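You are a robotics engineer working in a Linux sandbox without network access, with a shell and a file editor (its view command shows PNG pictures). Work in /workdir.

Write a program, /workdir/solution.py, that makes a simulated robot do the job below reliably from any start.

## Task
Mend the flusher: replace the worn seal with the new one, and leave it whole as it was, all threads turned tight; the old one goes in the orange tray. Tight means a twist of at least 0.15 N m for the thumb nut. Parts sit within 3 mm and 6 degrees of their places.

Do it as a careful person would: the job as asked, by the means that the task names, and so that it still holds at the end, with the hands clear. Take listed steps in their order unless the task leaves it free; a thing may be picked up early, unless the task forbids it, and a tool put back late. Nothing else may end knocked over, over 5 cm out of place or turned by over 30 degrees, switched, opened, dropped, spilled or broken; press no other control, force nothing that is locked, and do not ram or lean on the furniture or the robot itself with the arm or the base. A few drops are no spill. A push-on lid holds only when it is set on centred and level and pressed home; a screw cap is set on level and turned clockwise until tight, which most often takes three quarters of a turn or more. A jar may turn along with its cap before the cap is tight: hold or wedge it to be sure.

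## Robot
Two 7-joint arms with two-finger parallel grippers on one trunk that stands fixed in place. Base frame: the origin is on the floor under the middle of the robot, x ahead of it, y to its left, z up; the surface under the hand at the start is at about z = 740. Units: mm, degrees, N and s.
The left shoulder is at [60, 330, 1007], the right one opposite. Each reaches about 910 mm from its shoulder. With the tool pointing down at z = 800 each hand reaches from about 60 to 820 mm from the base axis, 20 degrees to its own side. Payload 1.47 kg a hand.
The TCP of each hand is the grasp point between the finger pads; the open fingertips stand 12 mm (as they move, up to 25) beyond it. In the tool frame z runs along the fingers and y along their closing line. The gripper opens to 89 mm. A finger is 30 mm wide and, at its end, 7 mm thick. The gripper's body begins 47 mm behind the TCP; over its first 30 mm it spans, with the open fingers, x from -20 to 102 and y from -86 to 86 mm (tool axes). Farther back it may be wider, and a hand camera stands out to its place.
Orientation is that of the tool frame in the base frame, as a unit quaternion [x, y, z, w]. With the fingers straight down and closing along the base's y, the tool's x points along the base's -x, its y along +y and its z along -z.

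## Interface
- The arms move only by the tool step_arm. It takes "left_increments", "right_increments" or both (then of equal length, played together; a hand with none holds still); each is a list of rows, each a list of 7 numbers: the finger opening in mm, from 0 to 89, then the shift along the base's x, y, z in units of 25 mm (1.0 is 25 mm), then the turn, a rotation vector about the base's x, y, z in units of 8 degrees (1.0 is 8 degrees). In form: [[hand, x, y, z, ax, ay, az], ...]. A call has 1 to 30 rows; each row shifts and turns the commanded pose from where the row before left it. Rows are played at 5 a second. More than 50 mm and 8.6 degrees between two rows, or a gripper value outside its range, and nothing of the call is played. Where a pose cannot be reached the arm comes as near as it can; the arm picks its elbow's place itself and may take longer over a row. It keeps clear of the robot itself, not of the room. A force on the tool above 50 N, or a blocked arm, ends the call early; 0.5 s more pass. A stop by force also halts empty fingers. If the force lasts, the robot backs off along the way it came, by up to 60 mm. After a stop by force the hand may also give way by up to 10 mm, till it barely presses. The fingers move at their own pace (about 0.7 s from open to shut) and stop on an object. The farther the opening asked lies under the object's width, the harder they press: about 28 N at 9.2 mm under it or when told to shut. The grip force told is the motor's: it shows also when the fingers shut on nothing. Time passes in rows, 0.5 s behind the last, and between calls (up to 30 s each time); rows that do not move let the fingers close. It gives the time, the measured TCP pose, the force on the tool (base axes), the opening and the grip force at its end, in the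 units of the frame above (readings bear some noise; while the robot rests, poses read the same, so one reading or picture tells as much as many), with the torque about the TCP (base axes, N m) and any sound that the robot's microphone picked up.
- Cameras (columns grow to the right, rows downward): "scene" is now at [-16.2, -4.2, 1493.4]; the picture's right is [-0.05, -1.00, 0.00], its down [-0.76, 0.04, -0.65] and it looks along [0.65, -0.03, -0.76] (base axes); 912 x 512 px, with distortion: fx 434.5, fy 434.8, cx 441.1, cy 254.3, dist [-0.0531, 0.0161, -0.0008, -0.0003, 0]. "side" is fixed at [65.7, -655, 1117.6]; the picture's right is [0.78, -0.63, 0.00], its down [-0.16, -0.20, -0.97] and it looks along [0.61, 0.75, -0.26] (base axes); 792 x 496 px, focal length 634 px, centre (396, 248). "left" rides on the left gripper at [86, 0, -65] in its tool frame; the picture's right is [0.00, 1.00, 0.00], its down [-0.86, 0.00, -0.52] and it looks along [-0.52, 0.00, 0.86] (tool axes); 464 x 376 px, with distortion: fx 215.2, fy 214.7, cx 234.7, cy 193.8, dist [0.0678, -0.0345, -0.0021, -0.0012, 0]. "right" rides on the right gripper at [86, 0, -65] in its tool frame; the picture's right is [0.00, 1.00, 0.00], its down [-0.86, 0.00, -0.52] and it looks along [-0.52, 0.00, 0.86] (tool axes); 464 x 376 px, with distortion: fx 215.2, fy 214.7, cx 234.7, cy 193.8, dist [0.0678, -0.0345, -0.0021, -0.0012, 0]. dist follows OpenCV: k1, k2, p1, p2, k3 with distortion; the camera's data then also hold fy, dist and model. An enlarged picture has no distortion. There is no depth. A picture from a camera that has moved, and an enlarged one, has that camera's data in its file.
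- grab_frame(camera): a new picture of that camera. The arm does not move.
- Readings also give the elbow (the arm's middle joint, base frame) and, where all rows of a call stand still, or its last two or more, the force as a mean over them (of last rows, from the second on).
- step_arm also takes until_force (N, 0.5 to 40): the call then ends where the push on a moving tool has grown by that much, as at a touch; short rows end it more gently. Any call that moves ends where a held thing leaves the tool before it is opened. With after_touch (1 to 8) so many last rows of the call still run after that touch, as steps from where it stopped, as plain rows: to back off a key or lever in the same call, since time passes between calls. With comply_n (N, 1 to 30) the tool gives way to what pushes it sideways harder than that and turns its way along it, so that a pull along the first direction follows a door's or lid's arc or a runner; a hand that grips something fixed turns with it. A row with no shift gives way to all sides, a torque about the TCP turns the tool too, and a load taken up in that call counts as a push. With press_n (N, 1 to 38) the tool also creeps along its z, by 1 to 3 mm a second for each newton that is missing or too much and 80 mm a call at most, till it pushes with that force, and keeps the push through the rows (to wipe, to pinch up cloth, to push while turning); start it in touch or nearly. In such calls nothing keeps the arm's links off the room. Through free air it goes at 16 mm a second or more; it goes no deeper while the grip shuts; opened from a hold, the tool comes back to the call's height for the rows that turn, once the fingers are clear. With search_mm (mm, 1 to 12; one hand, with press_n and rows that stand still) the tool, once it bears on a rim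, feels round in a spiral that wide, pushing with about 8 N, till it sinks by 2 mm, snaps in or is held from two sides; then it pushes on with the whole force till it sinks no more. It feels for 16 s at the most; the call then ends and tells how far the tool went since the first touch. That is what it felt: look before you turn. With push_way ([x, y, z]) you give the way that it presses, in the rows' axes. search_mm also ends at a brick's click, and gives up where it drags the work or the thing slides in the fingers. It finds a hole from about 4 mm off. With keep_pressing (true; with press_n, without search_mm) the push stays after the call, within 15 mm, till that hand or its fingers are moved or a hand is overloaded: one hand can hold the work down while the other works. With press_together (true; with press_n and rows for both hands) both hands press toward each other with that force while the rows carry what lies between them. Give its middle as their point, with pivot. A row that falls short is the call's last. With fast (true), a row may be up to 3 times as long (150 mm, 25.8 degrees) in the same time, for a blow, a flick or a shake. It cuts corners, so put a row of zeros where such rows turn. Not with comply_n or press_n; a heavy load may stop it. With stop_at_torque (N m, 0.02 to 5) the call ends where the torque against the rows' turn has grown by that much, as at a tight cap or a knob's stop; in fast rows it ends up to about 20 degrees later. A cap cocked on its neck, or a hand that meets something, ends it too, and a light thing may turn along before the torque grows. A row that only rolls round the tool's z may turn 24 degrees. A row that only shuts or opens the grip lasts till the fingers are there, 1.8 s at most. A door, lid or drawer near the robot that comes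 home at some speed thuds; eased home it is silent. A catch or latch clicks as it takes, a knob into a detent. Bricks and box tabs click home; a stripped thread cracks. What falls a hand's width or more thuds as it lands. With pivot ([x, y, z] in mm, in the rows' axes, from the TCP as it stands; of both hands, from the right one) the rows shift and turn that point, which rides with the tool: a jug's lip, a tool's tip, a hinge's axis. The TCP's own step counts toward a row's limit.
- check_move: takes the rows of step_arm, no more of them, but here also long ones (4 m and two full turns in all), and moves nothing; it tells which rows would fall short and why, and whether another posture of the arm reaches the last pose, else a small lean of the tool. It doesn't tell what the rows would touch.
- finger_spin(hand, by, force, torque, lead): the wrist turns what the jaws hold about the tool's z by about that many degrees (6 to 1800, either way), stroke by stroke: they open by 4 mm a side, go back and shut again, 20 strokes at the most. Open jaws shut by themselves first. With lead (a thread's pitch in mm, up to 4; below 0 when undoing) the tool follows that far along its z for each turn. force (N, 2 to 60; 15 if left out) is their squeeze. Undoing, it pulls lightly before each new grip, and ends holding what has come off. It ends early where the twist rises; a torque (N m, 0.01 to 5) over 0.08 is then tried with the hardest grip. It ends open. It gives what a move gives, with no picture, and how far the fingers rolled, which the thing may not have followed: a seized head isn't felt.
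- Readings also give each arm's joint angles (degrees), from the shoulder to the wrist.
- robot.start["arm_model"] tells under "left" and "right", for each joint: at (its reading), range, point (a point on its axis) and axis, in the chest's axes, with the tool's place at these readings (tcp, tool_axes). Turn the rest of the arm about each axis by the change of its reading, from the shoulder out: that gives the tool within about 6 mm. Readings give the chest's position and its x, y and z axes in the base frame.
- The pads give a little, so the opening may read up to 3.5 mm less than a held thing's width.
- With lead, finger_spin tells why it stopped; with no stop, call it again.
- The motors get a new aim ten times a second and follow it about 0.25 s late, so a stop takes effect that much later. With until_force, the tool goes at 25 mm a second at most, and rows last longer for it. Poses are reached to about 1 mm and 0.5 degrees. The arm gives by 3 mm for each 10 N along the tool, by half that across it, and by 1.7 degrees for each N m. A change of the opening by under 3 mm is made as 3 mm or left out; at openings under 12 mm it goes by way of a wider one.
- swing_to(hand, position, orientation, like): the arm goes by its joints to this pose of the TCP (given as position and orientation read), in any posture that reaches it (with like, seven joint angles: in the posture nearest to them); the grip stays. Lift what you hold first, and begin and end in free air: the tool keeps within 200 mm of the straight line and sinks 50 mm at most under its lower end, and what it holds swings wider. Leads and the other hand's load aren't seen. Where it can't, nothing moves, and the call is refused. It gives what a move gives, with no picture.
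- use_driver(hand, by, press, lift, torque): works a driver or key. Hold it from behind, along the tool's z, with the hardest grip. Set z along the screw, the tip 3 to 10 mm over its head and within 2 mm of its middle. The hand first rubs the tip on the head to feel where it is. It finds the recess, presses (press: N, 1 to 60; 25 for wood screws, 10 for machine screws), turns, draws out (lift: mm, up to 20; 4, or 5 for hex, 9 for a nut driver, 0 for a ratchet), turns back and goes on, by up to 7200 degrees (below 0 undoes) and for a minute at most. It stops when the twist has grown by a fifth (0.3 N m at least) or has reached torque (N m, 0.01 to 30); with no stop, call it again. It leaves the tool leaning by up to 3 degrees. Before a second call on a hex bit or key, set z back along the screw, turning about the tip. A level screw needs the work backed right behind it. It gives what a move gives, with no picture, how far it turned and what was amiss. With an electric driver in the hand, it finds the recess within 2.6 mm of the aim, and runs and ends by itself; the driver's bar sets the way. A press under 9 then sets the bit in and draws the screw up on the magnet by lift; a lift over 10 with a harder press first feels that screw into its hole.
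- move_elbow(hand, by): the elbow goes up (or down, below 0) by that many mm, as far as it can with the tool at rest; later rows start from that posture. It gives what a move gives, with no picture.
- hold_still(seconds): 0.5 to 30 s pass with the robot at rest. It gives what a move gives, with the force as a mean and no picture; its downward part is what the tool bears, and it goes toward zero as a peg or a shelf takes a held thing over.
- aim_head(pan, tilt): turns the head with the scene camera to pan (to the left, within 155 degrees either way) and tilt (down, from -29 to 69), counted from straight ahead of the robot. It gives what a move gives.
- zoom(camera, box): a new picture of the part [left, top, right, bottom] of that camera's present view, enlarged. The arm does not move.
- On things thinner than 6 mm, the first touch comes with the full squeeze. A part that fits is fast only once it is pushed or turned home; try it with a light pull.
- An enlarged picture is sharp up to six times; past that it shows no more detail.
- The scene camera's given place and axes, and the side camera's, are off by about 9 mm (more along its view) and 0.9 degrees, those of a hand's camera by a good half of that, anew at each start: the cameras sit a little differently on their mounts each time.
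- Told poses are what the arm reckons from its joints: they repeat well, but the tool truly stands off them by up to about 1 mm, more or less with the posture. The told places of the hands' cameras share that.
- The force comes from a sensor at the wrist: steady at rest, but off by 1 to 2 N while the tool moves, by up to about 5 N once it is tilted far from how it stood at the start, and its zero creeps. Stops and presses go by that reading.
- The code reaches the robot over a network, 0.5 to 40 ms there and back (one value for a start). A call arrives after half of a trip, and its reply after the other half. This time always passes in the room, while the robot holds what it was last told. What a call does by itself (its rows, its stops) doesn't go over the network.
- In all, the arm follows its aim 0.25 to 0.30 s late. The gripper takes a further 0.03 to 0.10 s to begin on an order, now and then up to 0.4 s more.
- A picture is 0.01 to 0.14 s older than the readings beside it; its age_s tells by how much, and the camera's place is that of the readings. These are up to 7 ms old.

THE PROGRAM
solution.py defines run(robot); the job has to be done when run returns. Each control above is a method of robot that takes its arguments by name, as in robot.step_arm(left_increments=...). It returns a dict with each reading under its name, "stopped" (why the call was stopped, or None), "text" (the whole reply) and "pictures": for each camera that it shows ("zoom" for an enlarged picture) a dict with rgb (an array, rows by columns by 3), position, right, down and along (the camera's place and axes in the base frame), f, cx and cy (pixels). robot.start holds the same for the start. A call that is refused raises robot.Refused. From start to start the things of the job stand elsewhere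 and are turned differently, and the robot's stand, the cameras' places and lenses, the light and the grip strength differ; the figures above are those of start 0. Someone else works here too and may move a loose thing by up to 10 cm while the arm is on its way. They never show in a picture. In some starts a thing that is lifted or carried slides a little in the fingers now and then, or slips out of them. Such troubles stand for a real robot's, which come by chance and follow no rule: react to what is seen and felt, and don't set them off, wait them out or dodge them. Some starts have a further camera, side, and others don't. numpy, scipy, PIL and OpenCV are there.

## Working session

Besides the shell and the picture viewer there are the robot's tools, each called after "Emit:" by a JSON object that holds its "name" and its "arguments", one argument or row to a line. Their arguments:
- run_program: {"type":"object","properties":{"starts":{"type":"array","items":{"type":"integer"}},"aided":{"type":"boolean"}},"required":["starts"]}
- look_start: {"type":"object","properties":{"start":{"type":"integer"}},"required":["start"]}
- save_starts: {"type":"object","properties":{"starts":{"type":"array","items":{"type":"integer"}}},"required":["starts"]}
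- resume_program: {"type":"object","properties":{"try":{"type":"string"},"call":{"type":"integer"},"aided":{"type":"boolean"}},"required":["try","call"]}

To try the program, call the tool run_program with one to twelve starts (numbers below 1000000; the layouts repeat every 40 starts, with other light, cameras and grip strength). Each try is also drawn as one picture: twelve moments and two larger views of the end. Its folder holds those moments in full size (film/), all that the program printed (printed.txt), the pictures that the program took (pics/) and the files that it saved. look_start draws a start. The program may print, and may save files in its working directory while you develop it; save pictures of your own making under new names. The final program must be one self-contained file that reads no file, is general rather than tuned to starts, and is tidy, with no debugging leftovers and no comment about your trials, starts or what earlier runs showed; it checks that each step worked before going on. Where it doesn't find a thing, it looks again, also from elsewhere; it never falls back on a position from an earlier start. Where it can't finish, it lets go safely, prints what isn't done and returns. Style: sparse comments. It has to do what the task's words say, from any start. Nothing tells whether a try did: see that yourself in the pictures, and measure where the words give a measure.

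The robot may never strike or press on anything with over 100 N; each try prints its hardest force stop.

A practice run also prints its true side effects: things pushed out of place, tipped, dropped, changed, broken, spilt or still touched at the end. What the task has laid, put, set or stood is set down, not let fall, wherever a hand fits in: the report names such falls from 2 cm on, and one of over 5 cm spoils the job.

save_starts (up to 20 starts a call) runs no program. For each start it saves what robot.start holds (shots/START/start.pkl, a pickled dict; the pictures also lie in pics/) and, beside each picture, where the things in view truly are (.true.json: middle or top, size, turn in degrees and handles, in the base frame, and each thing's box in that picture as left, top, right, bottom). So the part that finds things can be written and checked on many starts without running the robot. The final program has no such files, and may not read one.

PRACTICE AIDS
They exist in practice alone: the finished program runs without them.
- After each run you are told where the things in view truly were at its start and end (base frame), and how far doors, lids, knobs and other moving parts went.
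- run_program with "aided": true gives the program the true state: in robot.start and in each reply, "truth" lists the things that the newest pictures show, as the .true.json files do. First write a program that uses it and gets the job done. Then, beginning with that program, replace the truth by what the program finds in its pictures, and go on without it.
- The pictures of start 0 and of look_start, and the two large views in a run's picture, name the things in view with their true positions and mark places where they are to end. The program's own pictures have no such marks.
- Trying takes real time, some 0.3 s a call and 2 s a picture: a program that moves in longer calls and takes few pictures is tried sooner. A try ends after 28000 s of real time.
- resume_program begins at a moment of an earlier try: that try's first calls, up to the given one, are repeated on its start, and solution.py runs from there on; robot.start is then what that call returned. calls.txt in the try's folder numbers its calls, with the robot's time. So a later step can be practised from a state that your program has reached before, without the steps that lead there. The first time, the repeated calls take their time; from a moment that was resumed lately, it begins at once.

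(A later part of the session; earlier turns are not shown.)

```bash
        """Finds the things of the job, the leaflet and the free table with the head's camera."""
        for arm in sorted(self.arms, key=lambda arm: -abs(arm.told.place[1])):
            goal = self.aside(arm)
            if arm.aim.place[2] < goal.place[2] - 10:
                arm.play(Pose(at(arm.aim.place, goal.place[2]), arm.aim.axes), 40.0)
            arm.swing(goal)
        flusher = seal = tray = board = table = None
        for pan, tilt in ((0, 48), (15, 42), (-15, 42), (30, 55), (-30, 55)):
            self.robot.aim_head(pan=pan, tilt=tilt)
            view = View(self.robot.grab_frame(camera="scene")["pictures"]["scene"])
            if flusher is None:
                flusher = next((at(p, TABLE) for p in patches(view, "blue", TABLE + 80, 4300) if self.untried(p)), None)
            if seal is None:
                seal = next((p - 4 * UP for p in patches(view, "red", TABLE + 18, 1550)), None)
            if tray is None:
                trays = (tray_in(view, p, 30) for p in patches(view, "orange", TABLE + 15, 15000))
                tray = next((place for place, whole in trays if whole), None)
            if flusher is not None:
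                board = board or leaflet_in(view, flusher)
                table = table or bare_table(view, flusher)
            if board and seal is not None and tray is not None:
                break
        for name, place in (("flusher", flusher), ("new seal", seal), ("orange tray", tray)):
            if place is None:
                raise Trouble(f"the {name} can't be found")
        self.flusher, self.new.base, self.spares, self.tray, self.table = flusher, seal, seal, tray, table
        if board:
            face = grid(np.linspace(0, 1, 26), np.linspace(-225, 225, 36))
            sheets = [np.column_stack([152 * face[:, 0] + x, face[:, 1], z * face[:, 0]]) for x, z in ((-8, 272), (45, 0))]
            self.leaflet = board[0] + np.vstack(sheets) @ turn(board[1] * UP).T
        self.arm = min(self.arms, key=lambda arm: max(apart(arm.shoulder, p) for p in (flusher, seal)))
        log("survey", self.arm.side, err("valve seat", self.flusher), err("new seal", self.new.base), err("orange tray", self.tray), board)  #D

    def untried(self, place):
        return all(apart(place, p) > 20 for p in self.false_finds)

    def calibrate(self, arm, shape, guess, axis=UP):
        """Works out how the camera sits on the hand from several views of one thing; gives that thing's place."""
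        arm.grip(89)
        views, places = [], []
        for swing, height, radius in ((0, 80, 50), (50, 35, 16), (-50, 35, 16), (0, 35, 16), (25, 60, 16)):
            points = skin(shape, guess, axis)
            top = points[:, 2].max()
            pose = self.vantage(arm, at(guess, top + height), swing)
            if pose is None or len(views) == 4:
                continue
            self.travel(arm, pose)
            for reach in (radius, 130):
                view = arm.look(around(points[points[:, 2] > top - 70], reach))
                fits = search(view, shape, guess, reach, 14, axis)
                log("cal", swing, reach, [(f.base - guess, round(f.score, 2)) for f in fits[:1]])  #D
                if fits and fits[0].score > SURE:
                    if apart(fits[0].base, guess) > 25:
                        views, places = [], []
                    views.append(view)
                    places.append(fits[0].base)
                    guess = at(fits[0].base, guess[2])
                    break
        if len(views) >= 3:
            rows = np.vstack([np.hstack([np.eye(3)[:, :2], -view.axes]) for view in views])
            solved = np.linalg.lstsq(rows, (np.array(places) - guess).ravel(), rcond=None)[0]
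            fit = refine(views, shape, guess + at(solved, 0), axis, mount=arm.mount + np.append(solved[2:], np.zeros(3)),
                         loose=1.0, reaches=(7, 6, 5, 4, 3, 2, 1.5, 1.5))
            log("mount", fit.mount, round(fit.score, 2), err("valve seat" if shape is not SEAL else "worn seal", fit.base))  #D
            if fit.score > SURE:
                arm.mount, arm.calibrated = fit.mount, True
                return fit.base
        return guess if views else None

    def meet_flusher(self):
        place = self.calibrate(self.arm, self.built(), self.flusher)
        if place is None:
            self.false_finds.append(self.flusher)
            self.give_way(self.arm)
            self.arm = None
            raise Trouble("the flusher isn't where it seemed to be")
        self.flusher = place

    def overviews(self, near):
        """Spots on the table, the nearest first, each with a view from above it."""
        places, edge = self.table
        spots = [spot for spot in grid([300.0, 500.0, 700.0], span(600, 200), [TABLE])
                 if np.linalg.norm(places[edge > 0] - spot, axis=1).min() < 100]
        for spot in [at(near, TABLE), *sorted(spots, key=lambda spot: apart(spot, near))]:
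            arm = min(self.arms, key=lambda a: max(apart(a.shoulder, spot), 720) + (a is not self.arm))
            self.give_way(self.other(arm))
            if not arm.part:
                arm.opening = 89.0
            pose = self.vantage(arm, spot + (ROD + (110 if arm.part else 50)) * UP)
            if pose is not None:
                self.travel(arm, pose)
                yield spot, arm.look(around(spot[None], 170))

    def flusher_in(self, view, near, radius):
        """The flusher's place; its last part may be anywhere on the rod."""
        shapes = [self.built()]
        for part in self.stack[-1:]:
            shapes.insert(0, self.built(part).amid(Shape(Drum(part.shape.radius, part.home, ROD + 20))))
        for part in [p for p in self.stack if p.shape.radius > 20][-1:]:
            shapes.append(part.shape.raised(part.rests).amid(self.built(part)))
        for shape in shapes:
            fits = search(view, shape, near, radius)
            log("  flusher", radius, [round(f.score, 2) for f in fits], fits and err("valve seat", fits[0].base))  #D
            if fits and fits[0].score > SURE + 0.06:
                return fits[0].base
        return None

    def sight_flusher(self, arm):
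        """Measures the flusher's place from where the hand is; gives the view, or None if it had to be sought."""
        top = max([p.home + p.shape.height for p in self.stack if p.shape.radius > 20] + [50])
        frame = Shape(Drum(34, top - 12, top), Drum(8, top, self.built().height))
        for radius in (4, 25):
            view = arm.look(around(skin(frame, self.flusher), radius))
            place = self.flusher_in(view, self.flusher, radius)
            if place is not None:
                self.flusher = place
                return view
        for spot, view in self.overviews(self.flusher):
            place = self.flusher_in(view, spot, 150)
            if place is not None:
                self.flusher = place
                return None
        raise Trouble("the flusher can't be found")

    def sight_rod(self, arm):
        """The parts have play on the rod, so the aim is taken from its tip."""
        tip = Shape(Drum(4, ROD - 12, ROD, 1.2))
        view = arm.look(around(skin(tip, self.flusher), 4))
        fit = search(view, tip.amid(self.built()), self.flusher, 2.0)[0]
        log("  rod", round(fit.score, 2), fit.base - self.flusher, err("valve seat", fit.base))  #D
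        keep("rod", view, base=fit.base)  #D
        if fit.score > SURE and apart(fit.base, self.flusher) < 2.5:
            self.flusher = fit.base

    def on_rod(self, view, part):
        """Where the part shows on the rod, if it does."""
        keep("level", view, name=part.name, flusher=self.flusher, stack=[(p.name, p.rests) for p in self.stack])  #D
        shifts = grid(span(2, 0.7), span(2, 0.7), [0.0])
        starts = []
        for level in part.home + np.append(0, np.arange(1.6, ROD + 3 - part.home, 0.8)):
            shape = part.shape.amid(self.built(part).raised(-level))
            scores = sweep(view, shape, self.flusher + level * UP, UP, shifts, 0.7)
            starts.append((scores.max(), shape, self.flusher + level * UP + shifts[scores.argmax()]))
        home = refine([view], *starts[0][1:], give=(1, 1, 0.1))
        away = max((refine([view], *start[1:], give=(1, 1, 2)) for start in sorted(starts, key=lambda s: s[0])[-4:]),
                   key=lambda fit: fit.score)
        fit = home if home.score > away.score - 0.1 else away
        log("  level", part.name, round(home.score, 2), round(away.score, 2), away.base - self.flusher - part.home * UP, "home" if fit is home else "AWAY")  #D
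        shape = part.shape.amid(self.built(part).raised(TABLE - fit.base[2]))
        return fit.base if fit.score > SURE and part.shows(view, shape, fit.base, UP) else None

    def spot_part(self, view, part, near, radius, axes, floors):
        """Looks for the part at rest within radius of near; tells whether it is there, and notes how it lies."""
        others = [self.flusher] + [p.middle(p.base, p.axis) for p in self.loose() if p is not part and p.base is not None]
        best = 0.0
        for axis in axes:
            lying = abs(axis[2]) < 0.7
            for floor in floors[:1] if lying and radius > 50 else floors:
                start = part.resting(at(near, floor), axis)
                for fit in search(view, part.shape, start, radius, axis=axis, tip=5.0 * lying, keep=2):
                    middle = part.middle(fit.base, fit.axis)
                    merit = fit.score * len(view.edges_of(part.shape, fit.base, fit.axis, 1.2)[0]) ** 0.3
                    if (merit > best and fit.score > SURE + 0.07 * (radius > 50)
                            and all(apart(middle, p) > 14 for p in others) and (radius < 50 or self.untried(middle))
                            and part.shows(view, part.shape, fit.base, fit.axis)):
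                        best, part.base, part.axis = merit, fit.base, fit.axis
                        score = fit.score  #D
        log("  spot", part.name, radius, len(axes), best and (round(score, 2), round(part.floor() - TABLE, 1), part.axis, err(part.name, part.middle(part.base, part.axis) - part.shape.height / 2 * UP, part)))  #D
        return best > 0

    def sight_part(self, arm, part):
        """Measures a loose part's place from where the hand is."""
        middle = part.middle(part.base, part.axis)
        axes = [part.axis] + [-part.axis] * (not part.reversible)
        floors = sorted({round(part.floor()), *FLOORS})
        for radius in (8, 30):
            view = arm.look(around(skin(part.shape, part.base, part.axis), radius))
            keep("part", view, name=part.name, base=part.base, axis=part.axis)  #D
            if self.spot_part(view, part, middle, radius, axes, floors):
                if part is self.new and part.floor() > TABLE + 10:
                    self.spares = part.base
                return
        self.false_finds.append(middle)
        part.lose(middle)
        raise Lost(f"the {part.name} isn't where it was")

    def sight_hold(self, arm):
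        """Measures how the part sits in the fingers; tells whether it has slid."""
        part, (place, axes) = arm.part, arm.told
        base, axis = arm.held()
        shape = SEAL.squeezed(axes, (arm.width + 0.7) / part.width) if part.shape is SEAL else part.shape
        view = arm.look(around(skin(part.shape, base, axis), 9))
        view.load = None
        keep("hold", view, base=base, axis=axis, name=part.name)  #D
        still = refine([view], shape, base, axis, (1, 1, 0.1), 0.1, reaches=(5, 4, 3, 2, 1.5, 1.5))
        shifts = grid(span(13, 0.7), [0.0], span(13, 0.7)) @ axes.T + axes[:, 1] * ((still.base - base) @ axes[:, 1])
        starts = []
        for tilt in span(30, 5):
            way = turn(tilt * axes[:, 1]) @ axis
            middle = base + part.level * (axis - way)
            scores = sweep(view, shape, middle, way, shifts, 0.7)
            starts.append((scores.max(), middle + shifts[scores.argmax()], way))
        slid = max((refine([view], shape, b, way, (3, 3, 3), 3.0) for _, b, way in sorted(starts, key=lambda s: s[0])[-4:]),
                   key=lambda fit: fit.score)
        fit = slid if slid.score > still.score + (0.22 if part.shape is SEAL else 0.12) else still
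        log("  hold", part.name, round(still.score, 2), (still.base - base) @ axes, "|", round(slid.score, 2), (slid.base - base) @ axes, np.degrees((slid.axis - axis) @ axes), "SLID" if fit is slid else "", "true", err(part.name, fit.base, part))  #D
        if fit.score > SURE - 0.1:
            arm.hold = Hold((fit.base - place) @ axes, fit.axis @ axes)
        return fit is slid

    def seek(self, part):
        """Looks for a part that has slipped or been moved: on the rod, close by, then all over the table."""
        near = part.last_seen
        if apart(near, self.flusher) < 45 and near[2] > TABLE + 30:
            part.rests, part.checked, part.fast = ROD, False, False
            self.stack.append(part)
            return
        for spot, view in self.overviews(near):
            keep("over", view, name=part.name, spot=spot)  #D
            ledges = [TABLE + 18] + [TABLE + self.nut.home] * (self.cage in self.stack)
            floors = [*FLOORS, *ledges * (apart(spot, self.flusher) < 150)]
            if any(self.spot_part(view, part, spot, 150, axes, floors) for axes in ([UP], part.tumbles())):
                return
        self.false_finds = []
        raise Trouble(f"the {part.name} can't be found")

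    # ------------------------------------------------------------ at the flusher

    def over_flusher(self, arm, holds, part, rises, hover, back=0.0):
        """Brings the hand over the flusher and sights it; gives the view and the pose for the part at height 0."""
        for _ in range(5):
            self.give_way(self.other(arm))
            before = self.flusher
            pose = self.room(arm, ["flusher"], part.width + 16).choose(holds, before, rises)[1]
            if pose is None:
                raise Trouble("the flusher is out of reach")
            if not arm.part:
                arm.opening = part.width + 16
            self.travel(arm, Pose(pose.place + hover * UP - back * unit(at(pose.axes[:, 0], 0)), pose.axes))
            view = self.sight_flusher(arm)
            if view and apart(before, self.flusher) < 4:
                if self.cap not in self.stack:
                    self.sight_rod(arm)
                return view, Pose(pose.place + self.flusher - before, pose.axes)
        raise Trouble("the flusher doesn't hold still")

    def over_part(self, part):
        """Opens the hand over the uppermost part on the rod and measures where that sits."""
        hover = self.built().height + 18 - part.level + part.bite
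        view, pose = self.over_flusher(self.arm, part.holds(), part, (min(part.rests, ROD - 20), ROD + 8), hover)
        place = self.on_rod(view, part)
        if place is None:
            self.stack.remove(part)
            part.lose(self.flusher)
            raise Lost(f"the {part.name} isn't on the rod")
        level = place[2] - TABLE
        part.rests = part.home if level < part.home + 1.5 else level
        part.offset, part.checked = at(place - self.flusher, 0), True
        return pose

    def reach_down(self, arm, pose, part):
        arm.move(Pose(at(pose.place, arm.aim.place[2]), pose.axes), 20.0)
        if not arm.feel(pose, 6):
            raise Trouble(f"the fingers met something on the way to the {part.name}")

    def close_on(self, arm, part, base, axis=UP):
        arm.grip(part.width - 12)
        arm.part, arm.hold = part, part.held_at(arm.told, base, axis)
        log("  grip", part.name, arm.width, arm.force)  #D
        arm.check_hold()

    def slide(self, arm, z, slack, pushes):
        """Moves the held part along the rod till the TCP is at z, giving way sideways each time it rubs."""
        for force, step in pushes:
            if arm.feel(Pose(at(arm.aim.place, z), arm.aim.axes), force, step):
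                return True
            log("   rubs", arm.part.name, round(z - arm.aim.place[2], 1), arm.force - slack)  #D
            arm.play(Pose(arm.aim.place + np.clip(0.4 * at(arm.force - slack, 0), -0.7, 0.7), arm.aim.axes), 1.0)
        return False

    def take_off(self, part):
        arm = self.arm
        pose = self.over_part(part)
        if part is self.cap:
            pose = Pose(pose.place + part.offset, pose.axes)
        self.reach_down(arm, raised(pose, part.rests), part)
        part.fast, slack = False, arm.force
        if part is self.nut:
            self.unscrew(pose)
        else:
            self.close_on(arm, part, self.flusher + part.offset + part.rests * UP)
        self.stack.remove(part)
        if part not in (self.cap, self.nut):
            arm.play(pose_for(arm.hold, at(self.flusher, arm.held()[0][2]), heading_of(pose)), 1.0)
        forces = (25, 35) if part is self.cap else (5, 5, 6, 6, 7, 8, 8, 9)
        if not self.slide(arm, pose.place[2] + ROD + 9, slack, [(force, 5.0) for force in forces]):
            self.leave_on_rod(arm)
            raise Trouble(f"the {part.name} sticks on the rod")

    def leave_on_rod(self, arm):
        part = arm.part
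        part.rests, part.checked, part.fast = max(arm.held()[0][2] - TABLE, part.home), False, False
        self.stack.append(part)
        arm.let_go(part.width + 16)
        self.withdraw(arm)

    def stroke(self, pose, way, **options):
        """Turns the open hand back, then the nut by one stroke (way 1 is clockwise), about the wrist's middle."""
        arm, nut = self.arm, self.nut
        for swing in (0, way * STROKE / 2):
            arm.move(Pose(pose.place + nut.rests * UP, turn(swing * UP) @ tool(arm.heading(self.flusher))))
        arm.spin(by=way * STROKE, lead=way * PITCH, **options)
        nut.rests = float(np.clip(nut.rests - way * PITCH * STROKE / 360, nut.home, nut.home + THREAD))

    def unscrew(self, pose):
        arm, nut = self.arm, self.nut
        for _ in range(30):
            if nut.rests >= nut.home + THREAD - 0.3 or "come off" in arm.stopped:
                self.close_on(arm, nut, self.flusher + (arm.told.place[2] - pose.place[2]) * UP)
                if arm.feel(raised(arm.aim, 7), 3, 1.4):
                    return
                arm.let_go(nut.width + 16)
            self.stroke(pose, -1, force=30)
        raise Trouble("the thumb nut doesn't come off")

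    def snug(self):
        """The last degrees, pressing down so that the flusher doesn't turn along; gives the twist reached."""
        arm = self.arm
        arm.move(Pose(arm.aim.place, turn(15 * UP) @ tool(arm.heading(self.flusher))))
        slack, twists = arm.torque[2], []
        arm.grip(0)
        arm.play(raised(arm.aim, -3.5), 1.2)
        while len(twists) < 34 and sum(twists[-3:]) < 3 * 2 * TIGHT:
            arm.play(Pose(arm.aim.place, turn(-1.2 * UP) @ arm.aim.axes), 1.0)
            twists.append(arm.torque[2] - slack)
        log("  snug", [int(100 * t) for t in twists], arm.force, arm.width)  #D
        arm.play(raised(arm.aim, 3.5), 2.0)
        arm.grip(self.nut.width + 16)
        return np.convolve(twists, np.ones(3) / 3).max()

    def tighten(self):
        arm, nut = self.arm, self.nut
        pose = self.over_part(nut)
        self.reach_down(arm, raised(pose, nut.rests), nut)
        twists = [0.0]
        for _ in range(int((nut.rests - nut.home) / PITCH * 360 / STROKE) + 6):
            self.stroke(pose, 1, torque=TIGHT)
            if arm.stopped:
                twists.append(self.snug())
            if twists[-1] > 1.6 * TIGHT or sum(twist > 1.25 * TIGHT for twist in twists) > 1:
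                break
        self.withdraw(arm)
        self.over_part(nut)
        nut.fast = nut.rests == nut.home and max(twists) > 1.25 * TIGHT
        if not nut.fast:
            raise Trouble("the thumb nut isn't tight")

    def thread(self, arm, pose, entry):
        """Lowers the held part past the height at which it has to find a hole or a shaft; gives the pose that did it."""
        for hop in HOPS:
            aim = Pose(pose.place + hop, pose.axes)
            arm.feel(raised(aim, entry + 2), 6)
            if arm.feel(raised(aim, entry - 5), 4, 1.2):
                return aim
            level = arm.aim.place[2] - pose.place[2]
            log("   caught", arm.part.name, round(level - entry, 1), hop, arm.told.place - arm.aim.place, arm.force)  #D
            if level < entry - 1.7 and (arm.part is self.cap or arm.feel(raised(aim, entry - 5), 8, 1.2)):
                return aim
            arm.feel(raised(aim, max(level, entry) + 2), 8)
        arm.feel(raised(pose, ROD + 9), 8)
        raise Trouble(f"the {arm.part.name} doesn't go on")

    def suits(self, arm, part, hold):
        """Whether the part can be put on the rod when it is held like that."""
        room = self.room(arm, ["flusher"], part.width + 16)
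        return (-12 < tilt_of(hold.axis) < max(part.tilts) + 15
                and room.choose([hold], self.flusher, (part.home, ROD + 12))[1] is not None)

    def put_on(self, part):
        arm = self.arm
        end = part.home + THREAD * (part is self.nut)
        for _ in range(3):
            pose = self.over_flusher(arm, [arm.hold], part, (end, ROD + 12), ROD + 12, part.shape.radius + 10)[1]
            if not self.sight_hold(arm):
                break
        pose = pose_for(arm.hold, self.flusher, heading_of(pose))
        arm.move(raised(pose, ROD + 8), 20.0)
        slack = arm.force
        for entry in part.entries:
            pose = self.thread(arm, pose, entry)
        if part is self.cap:
            arm.feel(raised(pose, end - 12), 22, 1.2)
        elif self.slide(arm, pose.place[2] + end + 4, slack, [(5, 5.0), (6, 5.0), (7, 3.0), (9, 2.0), (11, 2.0)]):
            arm.feel(raised(arm.aim, -10), 4, 1.2)
        log("   on", part.name, round(arm.told.place[2] - pose.place[2] - end, 1), arm.force)  #D
        self.leave_on_rod(arm)

    def press_cap(self):
        arm, cap = self.arm, self.cap
        if cap.rests != cap.home:
            pose = self.over_part(cap)
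            pose = raised(Pose(pose.place + cap.offset, pose.axes), cap.shape.height - cap.level + cap.bite)
            arm.grip(0)
            arm.move(raised(pose, cap.rests + 6), 20.0)
            arm.feel(raised(pose, cap.home - 20), 22, 1.2)
            self.withdraw(arm)
            self.over_part(cap)
        cap.fast = cap.rests == cap.home
        if not cap.fast:
            raise Trouble("the rod cap isn't home")

    # ------------------------------------------------------------ on the table

    def park(self, arm, users):
        """Puts what the arm holds on the table, where the users can take it up again."""
        part = arm.part
        stance, askew = part.stance(arm.hold)
        places, edge = self.table
        places, edge = places[edge > 45], edge[edge > 45]
        gaps = cKDTree(np.vstack(self.things() + self.bad_spots)[:, :2]).query(places[:, :2])[0]
        cost = np.linalg.norm(places - self.flusher, axis=1) - np.minimum(edge, 110)
        cost -= 2 * np.minimum(gaps, 200 if askew else 90)
        for user in users:
            cost += 3 * np.maximum(np.linalg.norm((places - user.shoulder)[:, :2], axis=1) - (440 if askew else 600), 0)
        room = self.room(arm, opening=part.width + 16)
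        for place in places[gaps > 55][np.argsort(cost[gaps > 55])][:400]:
            pose = room.choose([stance], place, (0, HOVER))[1]
            if pose is not None and room.clearance(pose) > 12:
                self.travel(arm, raised(pose, 35))
                self.set_down(arm, place)
                return
        raise Trouble(f"there is no room for the {part.name}")

    def set_down(self, arm, place):
        part = arm.part
        self.sight_hold(arm)
        stance, askew = part.stance(arm.hold)
        pose = pose_for(stance, place, heading_of(arm.aim))
        arm.move(raised(pose, 30), 20.0)
        touched = not (arm.feel(raised(pose, 13), 4) and arm.feel(raised(pose, -14), 3, 1.2))
        log("  down", part.name, round(arm.aim.place[2] - pose.place[2], 1), arm.force)  #D
        if not touched or arm.aim.place[2] - pose.place[2] > 17:
            self.bad_spots.append(place[None])
            arm.feel(raised(pose, 35), 4)
            raise Trouble(f"there is no flat top under the {part.name}")
        part.axis = arm.held()[1] if askew else UP
        part.base = part.resting(at(part.middle(*arm.held()), place[2]), part.axis)
        arm.let_go(part.width + 14)
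        arm.move(raised(arm.aim, HOVER), 15.0)
        self.sight_part(arm, part)

    def grasp_for(self, arm, part):
        """The pose in which to take a loose part, if the arm can."""
        trays = [name for name, place in (("tray", self.tray), ("spares", self.spares)) if apart(place, part.base) < 92]
        room = self.room(arm, [part, *trays], part.width + 16)
        if lean(part.axis) > 20:
            return next((pose for pose in part.righting_grasps(arm.heading(part.base))
                         if min(room.clearance(raised(pose, z)) for z in (0, HOVER / 2, HOVER)) > 2), None)
        holds = part.holds(part.floor() < TABLE + 8)
        good = [hold for hold in holds if part is not self.worn and self.suits(arm, part, hold)]
        return room.choose(good, part.base, (0, HOVER))[1] or room.choose(holds, part.base, (0, HOVER))[1]

    def pick(self, part, arms):
        """Takes a loose part with the first of the arms that can."""
        for _ in range(4):
            for arm in arms:
                self.give_way(self.other(arm))
                before, pose = part.base, self.grasp_for(arm, part)
                if pose is not None:
                    break
            else:
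                raise Trouble(f"the {part.name} is out of reach")
            if not arm.calibrated:
                part.base = self.calibrate(arm, part.shape, before, part.axis)
                if part.base is None:
                    part.lose(before)
                return
            arm.opening, axis = part.width + 16, part.axis
            self.travel(arm, raised(pose, HOVER))
            self.sight_part(arm, part)
            if np.linalg.norm(part.base - before) < 4 and axis @ part.axis > 0.998:
                self.reach_down(arm, Pose(pose.place + part.base - before, pose.axes), part)
                self.close_on(arm, part, part.base, part.axis)
                arm.move(raised(arm.aim, 30), 10.0)
                return
        raise Trouble(f"the {part.name} doesn't hold still")

    def discard(self, arm):
        stance = self.worn.stance(arm.hold)[0]
        for _ in range(4):
            before = self.tray
            pose = self.room(arm, ["tray"], self.worn.width + 14).choose([stance], before, (0, 90))[1]
            if pose is None:
                self.park(arm, self.arms)
                return
            self.travel(arm, raised(pose, 90))
            place, whole = tray_in(arm.look(), before, 110)
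            log("  tray", whole, place is not None and err("orange tray", place))  #D
            if place is None:
                places = (tray_in(view, spot, 110)[0] for spot, view in self.overviews(before))
                place = next((place for place in places if place is not None), None)
            if place is None:
                break
            self.tray = place
            if whole and apart(before, place) < 10:
                self.set_down(arm, before)
                place, whole = tray_in(arm.look(), before, 110)
                if whole:
                    self.tray = place
                return
        raise Trouble("the orange tray can't be found")

    # ------------------------------------------------------------ the order of work

    def step(self):
        """Does the next thing that is due; tells whether there was one."""
        save_state(self)  #D
        arm = self.arm
        holder = next((a for a in self.arms if a.part), None)
        missing = [p for p in self.loose() if p.base is None]
        top = self.stack[-1] if self.stack else None
        in_order = self.stack == self.wanted[:len(self.stack)]
        due = self.wanted[len(self.stack)] if in_order and top is not self.cap else None
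        if arm is None:
            self.survey()
        elif not arm.calibrated:
            self.meet_flusher()
        elif holder and holder.part is self.worn:
            self.discard(holder)
        elif holder is arm and arm.part is due and self.discarded() and self.suits(arm, due, arm.hold):
            self.put_on(due)
        elif holder:
            self.park(holder, [arm] if holder is arm else self.arms)
        elif top and not top.checked:
            self.over_part(top)
        elif missing:
            self.seek(missing[0])
        elif not in_order:
            self.take_off(top)
        elif not self.discarded():
            self.pick(self.worn, sorted(self.arms, key=lambda a: apart(a.shoulder, self.tray)))
        elif top is self.nut and not top.fast and top.rests < top.home + THREAD + 3:
            self.tighten()
        elif top is self.cap and not top.fast:
            self.press_cap()
        elif top and top.rests != top.home:
            self.take_off(top)
        elif due:
            self.pick(due, [arm, self.other(arm)])
        else:
            return False
        return True

    def work(self):
        troubles = []
        for _ in range(120):
            try:
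                if not self.step():
                    return
            except (Trouble, self.robot.Refused) as trouble:
                log("TROUBLE", trouble)  #D
                print("Trouble:", trouble)  #D
                troubles.append(str(trouble))
                if troubles.count(str(trouble)) > (5 if isinstance(trouble, Lost) else 2):
                    raise
                for arm in self.arms:
                    if self.arm and not arm.part:
                        self.withdraw(arm)
        raise Trouble("the work doesn't get on")

    def let_go_safely(self, arm):
        if arm.part and apart(arm.held()[0], self.flusher) < 5:
            arm.feel(raised(arm.aim, -ROD), 4)
            self.leave_on_rod(arm)
        elif arm.part:
            self.park(arm, [arm])

    def finish(self):
        """Empties the hands and takes them away."""
        for arm in self.arms if self.arm else []:
            for action in (self.let_go_safely, self.lower_and_open, self.withdraw, self.give_way):
                try:
                    action(arm)
                except (Trouble, self.robot.Refused) as trouble:
                    print(f"While clearing the {arm.side} hand: {trouble}.")

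    def lower_and_open(self, arm):
        if arm.part:
            arm.feel(Pose(at(arm.aim.place, TABLE), arm.aim.axes), 4)
            arm.let_go(arm.part.width + 16)

    def undone(self):
        items = [] if self.tray is not None and self.discarded() else ["the worn seal isn't in the orange tray"]
        items += [f"the {p.name} isn't in its place" for p in self.wanted
                  if p not in self.stack or not p.checked or p.rests != p.home]
        return items + ["the thumb nut isn't tight"] * (not self.nut.fast)


def run(robot):
    robot = Spy(robot)  #D
    job = Job(robot)
    restore(job, globals())  #D
    try:
        job.work()
    except (Trouble, robot.Refused) as trouble:
        print(f"Stopped: {trouble}.")
    job.finish()
    for item in job.undone():
        print(f"Not done: {item}.")
E
sed -i 's/^ROD = SEAT.height$/ROD = SEAT.height\n# the table, a tray, the boss in the spares tray\nFLOORS = (TABLE, TABLE + 4, TABLE + 14)/' p3_plan.py
cat >> dbg.py <<'E'

RESUME=None
def plain(job):
    P=('base','axis','last_seen','rests','offset','checked','fast')
    return dict(n=S['n'],job={k:getattr(job,k) for k in('flusher','tray','spares','bad_spots','false_finds')},arm=job.arm and job.arm.side,stack=[p.name for p in job.stack],
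        parts={p.name:{k:getattr(p,k) for k in P} for p in job.parts},
        arms={a.side:dict(aim=tuple(a.aim),told=tuple(a.told),opening=a.opening,width=a.width,mount=a.mount,calibrated=a.calibrated,part=a.part and a.part.name,hold=a.hold and tuple(a.hold)) for a in job.arms})
def save_state(job):
    import pickle
    if job.arm and not S.get('saved'):
        S['saved']=1
        st=dict(job.robot.start); st.pop('truth',None)
        st['pictures']={k:dict(v,rgb=np.zeros_like(v['rgb'])) for k,v in st['pictures'].items() if k in('left','right')}
        pickle.dump(dict(start=st,table=job.table,leaflet=job.leaflet),open('base.pkl','wb'))
    with open('states.pkl','ab') as f: pickle.dump(plain(job),f)
    log('STEP',[p.name for p in job.stack[-1:]],[a.part.name for a in job.arms if a.part])
def load_state(job,base,d,G):
    by={p.name:p for p in job.parts}
    job.table,job.leaflet=base['table'],base['leaflet']
    job.__dict__.update(d['job']); job.stack=[by[n] for n in d['stack']]
    for n,v in d['parts'].items(): by[n].__dict__.update(v)
    for a in job.arms:
        v=d['arms'][a.side]; a.__dict__.update(v)
        a.aim,a.told=G['Pose'](*v['aim']),G['Pose'](*v['told']); a.part=by.get(v['part']); a.hold=v['hold'] and G['Hold'](*v['hold'])
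        if a.side==d['arm']: job.arm=a
def restore(job,G):
    if RESUME:
        base,d,code=RESUME
        load_state(job,base,d,G); S['n']=d['n']
        r=job.robot.hold_still(seconds=0.5)
        for a in job.arms: a.read(r)
        try: exec(code,dict(G,job=job,arm=job.arm,robot=job.robot))
        except G['Trouble'] as t: log('induced',t)
E
python3 - <<'E'
s=open('/workdir/dev/dbg.py').read()
s=s.replace("s.r=r; s.start=r.start;","s.r=r; s.start=RESUME[0]['start'] if RESUME else r.start;")
open('/workdir/dev/dbg.py','w').write(s)
E
cat > build.py <<'E'
"""build.py [final] | build.py resume RUN CALL [code]"""
import sys,re,pickle,zlib,base64
final='final' in sys.argv
out=[]
for f in ('p1_vision','p2_arm','p3_plan','p4_job'):
    for l in open(f'/workdir/dev/{f}.py').read().split('\n'):
        if re.match(r'from (p\d_\w+|dbg) import',l): continue
        if final and l.rstrip().endswith('#D'): continue
        out.append(l)
s='\n'.join(out)
s=re.sub(r'\n{4,}','\n\n\n',s)
if not final:
    dbg=open('/workdir/dev/dbg.py').read()
    if 'resume' in sys.argv:
        from off import states
        base,ds=states(sys.argv[2]); d=[d for d in ds if d['n']==int(sys.argv[3])][0]
        blob=base64.b64encode(zlib.compress(pickle.dumps((base,d,sys.argv[4] if len(sys.argv)>4 else '')))).decode()
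        dbg=dbg.replace('RESUME=None',f'import pickle,zlib,base64\nRESUME=pickle.loads(zlib.decompress(base64.b64decode("{blob}")))')
    s=s.replace('UP = np.array',dbg+'\nUP = np.array',1)
open('/workdir/solution.py','w').write(s.rstrip()+'\n')
compile(s,'solution.py','exec')
print(len(s.split('\n')),'lines')
E
cat > off.py <<'E'
import pickle,sys
sys.path.insert(0,'/workdir/dev')
def states(run):
    base=pickle.load(open(f'/workdir/runs/{run}/base.pkl','rb')); ds=[]
    with open(f'/workdir/runs/{run}/states.pkl','rb') as f:
        while True:
            try: ds.append(pickle.load(f))
            except EOFError: return base,ds
def job_at(run,n=None):
    import p4_job,dbg
    dbg.log=p4_job.log=lambda *a:print(*a)
    p4_job.keep=lambda *a,**k:None
    base,ds=states(run); d=ds[-1] if n is None else [d for d in ds if d['n']==n][0]
    class R: start=base['start']
    job=p4_job.Job(R); dbg.load_state(job,base,d,vars(p4_job)); return job
E
python3 build.py; python3 -m pyflakes ../solution.py 2>/dev/null | head
```

```text
1589 lines
```

Emit:
{"name": "run_program", "arguments": {
  "starts": [10,13,16,22],
  "aided": true
}}

```text
start 10: the program ran to its end; ended at 450 s after 168 calls; force stops 0; side effects: none; picture: runs/018_start10/film.png
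truly, at the start (base frame, mm): valve seat middle [699.0, -96.0, 813.0], turned 108.0 degrees; new seal middle [742.0, -518.0, 757.0], turned 88.0 degrees; valve cage middle [699.0, -96.0, 816.0], turned 108.0 degrees; thumb nut middle [699.0, -96.0, 864.0], turned 108.0 degrees; rod cap middle [699.0, -96.0, 884.0], turned 108.0 degrees; worn seal middle [699.0, -96.0, 793.0], turned 108.0 degrees; orange tray top [686.0, 122.0, 744.0], turned 100.0 degrees; flusher leaflet middle [443.0, -158.0, 873.0], turned 93.0 degrees; scrap tray middle [686.0, 122.0, 752.0], turned 100.0 degrees
truly, at the end (base frame, mm): valve seat middle [698.0, -96.0, 813.0], turned 108.0 degrees; new seal middle [742.0, -518.0, 757.0], turned 88.0 degrees; lift tube middle [669.0, -391.0, 767.0], turned 83.0 degrees; float middle [711.0, -271.0, 754.0], turned 93.0 degrees; valve cage middle [611.0, -10.0, 781.0], turned 119.0 degrees; thumb nut middle [651.0, -311.0, 746.0], turned 107.0 degrees; rod cap middle [650.0, -231.0, 749.0], turned 98.0 degrees; worn seal middle [698.0, -96.0, 793.0], turned 110.0 degrees; orange tray top [686.0, 122.0, 744.0], turned 100.0 degrees; flusher leaflet middle [443.0, -158.0, 873.0], turned 93.0 degrees
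Trouble: the right arm has no clear path
Trouble: the right arm has no clear path
Trouble: the right arm has no clear path
Stopped: the right arm has no clear path.
Not done: the worn seal isn't in the orange tray.
Not done: the new seal isn't in its place.
Not done: the lift tube isn't in its place.
Not done: the float isn't in its place.
Not done: the valve cage isn't in its place.
Not done: the thumb nut isn't in its place.
Not done: the rod cap isn't in its place.
Not done: the thumb nut isn't tight.

start 13: the program ran to its end; ended at 443 s after 168 calls; force stops 0; side effects: none; picture: runs/018_start13/film.png
truly, at the start (base frame, mm): valve seat middle [656.0, -115.0, 813.0], turned 146.0 degrees; new seal middle [699.0, -523.0, 757.0], turned 97.0 degrees; valve cage middle [656.0, -115.0, 816.0], turned 146.0 degrees; thumb nut middle [656.0, -115.0, 864.0], turned 146.0 degrees; rod cap middle [656.0, -115.0, 884.0], turned 146.0 degrees; worn seal middle [656.0, -115.0, 793.0], turned 146.0 degrees; orange tray top [653.0, 106.0, 744.0], turned 81.0 degrees; flusher leaflet middle [447.0, -141.0, 873.0], turned 89.0 degrees
truly, at the end (base frame, mm): valve seat middle [656.0, -115.0, 813.0], turned 146.0 degrees; new seal middle [699.0, -523.0, 757.0], turned 97.0 degrees; lift tube middle [711.0, -231.0, 767.0], turned 131.0 degrees; float middle [490.0, -470.0, 754.0], turned 108.0 degrees; valve cage middle [590.0, -410.0, 781.0], turned 117.0 degrees; thumb nut middle [629.0, -351.0, 746.0], turned 135.0 degrees; rod cap middle [651.0, -271.0, 749.0], turned 131.0 degrees; worn seal middle [656.0, -115.0, 793.0], turned 146.0 degrees; orange tray top [653.0, 106.0, 744.0], turned 81.0 degrees
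Trouble: the right arm has no clear path
Trouble: the right arm has no clear path
Trouble: the right arm has no clear path
Stopped: the right arm has no clear path.
Not done: the worn seal isn't in the orange tray.
Not done: the new seal isn't in its place.
Not done: the lift tube isn't in its place.
Not done: the float isn't in its place.
Not done: the valve cage isn't in its place.
Not done: the thumb nut isn't in its place.
Not done: the rod cap isn't in its place.
Not done: the thumb nut isn't tight.

start 16: the program crashed; ended at 450 s after 175 calls; force stops 0; side effects: none; picture: runs/018_start16/film.png
truly, at the start (base frame, mm): valve seat middle [708.0, 110.0, 813.0], turned -106.0 degrees; new seal middle [695.0, 433.0, 757.0], turned -98.0 degrees; valve cage middle [708.0, 110.0, 816.0], turned -106.0 degrees; thumb nut middle [708.0, 110.0, 864.0], turned -106.0 degrees; rod cap middle [708.0, 110.0, 884.0], turned -106.0 degrees; worn seal middle [708.0, 110.0, 793.0], turned -106.0 degrees; orange tray top [750.0, -143.0, 744.0], turned -61.0 degrees
truly, at the end (base frame, mm): valve seat middle [708.0, 109.0, 813.0], turned -106.0 degrees; new seal middle [695.0, 433.0, 757.0], turned -98.0 degrees; lift tube middle [471.0, 111.0, 767.0], turned -114.0 degrees; valve cage middle [570.0, 51.0, 781.0], turned -116.0 degrees; thumb nut middle [629.0, 231.0, 746.0], turned -79.0 degrees; rod cap middle [570.0, 151.0, 749.0], turned -126.0 degrees; worn seal middle [751.0, -141.0, 747.0], turned -121.0 degrees; orange tray top [750.0, -143.0, 744.0], turned -61.0 degrees; scrap tray middle [750.0, -143.0, 752.0], turned -61.0 degrees; flusher leaflet middle [941.0, 211.0, 873.0], turned -97.0 degrees
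Traceback (most recent call last):
  File "solution.py", line 1583, in run
    job.work()
    ~~~~~~~~^^
  File "solution.py", line 1537, in work
    if not self.step():
           ~~~~~~~~~^^
  File "solution.py", line 1528, in step
    self.pick(due, [arm, self.other(arm)])
    ~~~~~~~~~^^^^^^^^^^^^^^^^^^^^^^^^^^^^^
  File "solution.py", line 1447, in pick
    before, pose = part.base, self.grasp_for(arm, part)
                              ~~~~~~~~~~~~~~^^^^^^^^^^^
  File "solution.py", line 1438, in grasp_for
    holds = part.holds(part.floor() < TABLE + 8)
  File "solution.py", line 767, in holds
    for tilt in self.tilts + (0,) * (on_floor and self.shape is SEAL):
                             ~~~~~^~~~~~~~~~~~~~~~~~~~~~~~~~~~~~~~~~~
TypeError: can't multiply sequence by non-int of type 'numpy.bool'

start 22: the program crashed; ended at 435 s after 165 calls; force stops 0; side effects: none; picture: runs/018_start22/film.png
truly, at the start (base frame, mm): valve seat middle [707.0, 189.0, 813.0], turned -131.0 degrees; new seal middle [716.0, 432.0, 757.0], turned -89.0 degrees; valve cage middle [707.0, 189.0, 816.0], turned -131.0 degrees; thumb nut middle [707.0, 189.0, 864.0], turned -131.0 degrees; rod cap middle [707.0, 189.0, 884.0], turned -131.0 degrees; worn seal middle [707.0, 189.0, 793.0], turned -131.0 degrees; orange tray top [710.0, -184.0, 744.0], turned -115.0 degrees
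truly, at the end (base frame, mm): valve seat middle [707.0, 189.0, 813.0], turned -131.0 degrees; new seal middle [716.0, 432.0, 757.0], turned -89.0 degrees; lift tube middle [471.0, 190.0, 767.0], turned -134.0 degrees; float middle [516.0, 50.0, 754.0], turned -144.0 degrees; valve cage middle [630.0, 290.0, 781.0], turned -123.0 degrees; thumb nut middle [571.0, 231.0, 746.0], turned -96.0 degrees; rod cap middle [571.0, 129.0, 749.0], turned -140.0 degrees; worn seal middle [710.0, -183.0, 747.0], turned -157.0 degrees; orange tray top [711.0, -184.0, 744.0], turned -115.0 degrees; scrap tray middle [711.0, -184.0, 752.0], turned -115.0 degrees; flusher leaflet middle [914.0, 177.0, 873.0], turned -86.0 degrees
Trouble: the float has left the hand
Traceback (most recent call last):
  File "solution.py", line 1583, in run
    job.work()
    ~~~~~~~~^^
  File "solution.py", line 1537, in work
    if not self.step():
           ~~~~~~~~~^^
  File "solution.py", line 1528, in step
    self.pick(due, [arm, self.other(arm)])
    ~~~~~~~~~^^^^^^^^^^^^^^^^^^^^^^^^^^^^^
  File "solution.py", line 1447, in pick
    before, pose = part.base, self.grasp_for(arm, part)
                              ~~~~~~~~~~~~~~^^^^^^^^^^^
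  File "solution.py", line 1438, in grasp_for
    holds = part.holds(part.floor() < TABLE + 8)
  File "solution.py", line 767, in holds
    for tilt in self.tilts + (0,) * (on_floor and self.shape is SEAL):
                             ~~~~~^~~~~~~~~~~~~~~~~~~~~~~~~~~~~~~~~~~
TypeError: can't multiply sequence by non-int of type 'numpy.bool'
```

```bash
cd /workdir; ls; ls dev; wc -l dev/*.py solution.py
```

```text
dev
pics
runs
shots
solution.py
start0
__pycache__
build.py
cur.py
dbg.py
fitshapes.py
hand.pkl
lib.py
m0.png
m1.png
mont.py
off.py
p1_vision.py
p2_arm.py
p3_plan.py
p4_job.py
summ.py
t1.py
t2.py
t3.py
t4.py
t5.py
t6.py
t7.py
t8.py
t9.py
v.png
vt.py
    22 dev/build.py
  1289 dev/cur.py
    73 dev/dbg.py
    59 dev/fitshapes.py
    45 dev/lib.py
    16 dev/mont.py
    15 dev/off.py
   412 dev/p1_vision.py
   193 dev/p2_arm.py
   202 dev/p3_plan.py
   711 dev/p4_job.py
     9 dev/summ.py
    24 dev/t1.py
    21 dev/t2.py
    22 dev/t3.py
    14 dev/t4.py
    16 dev/t5.py
     9 dev/t6.py
    14 dev/t7.py
    30 dev/t8.py
    15 dev/t9.py
    31 dev/vt.py
  1588 solution.py
  4830 total
```

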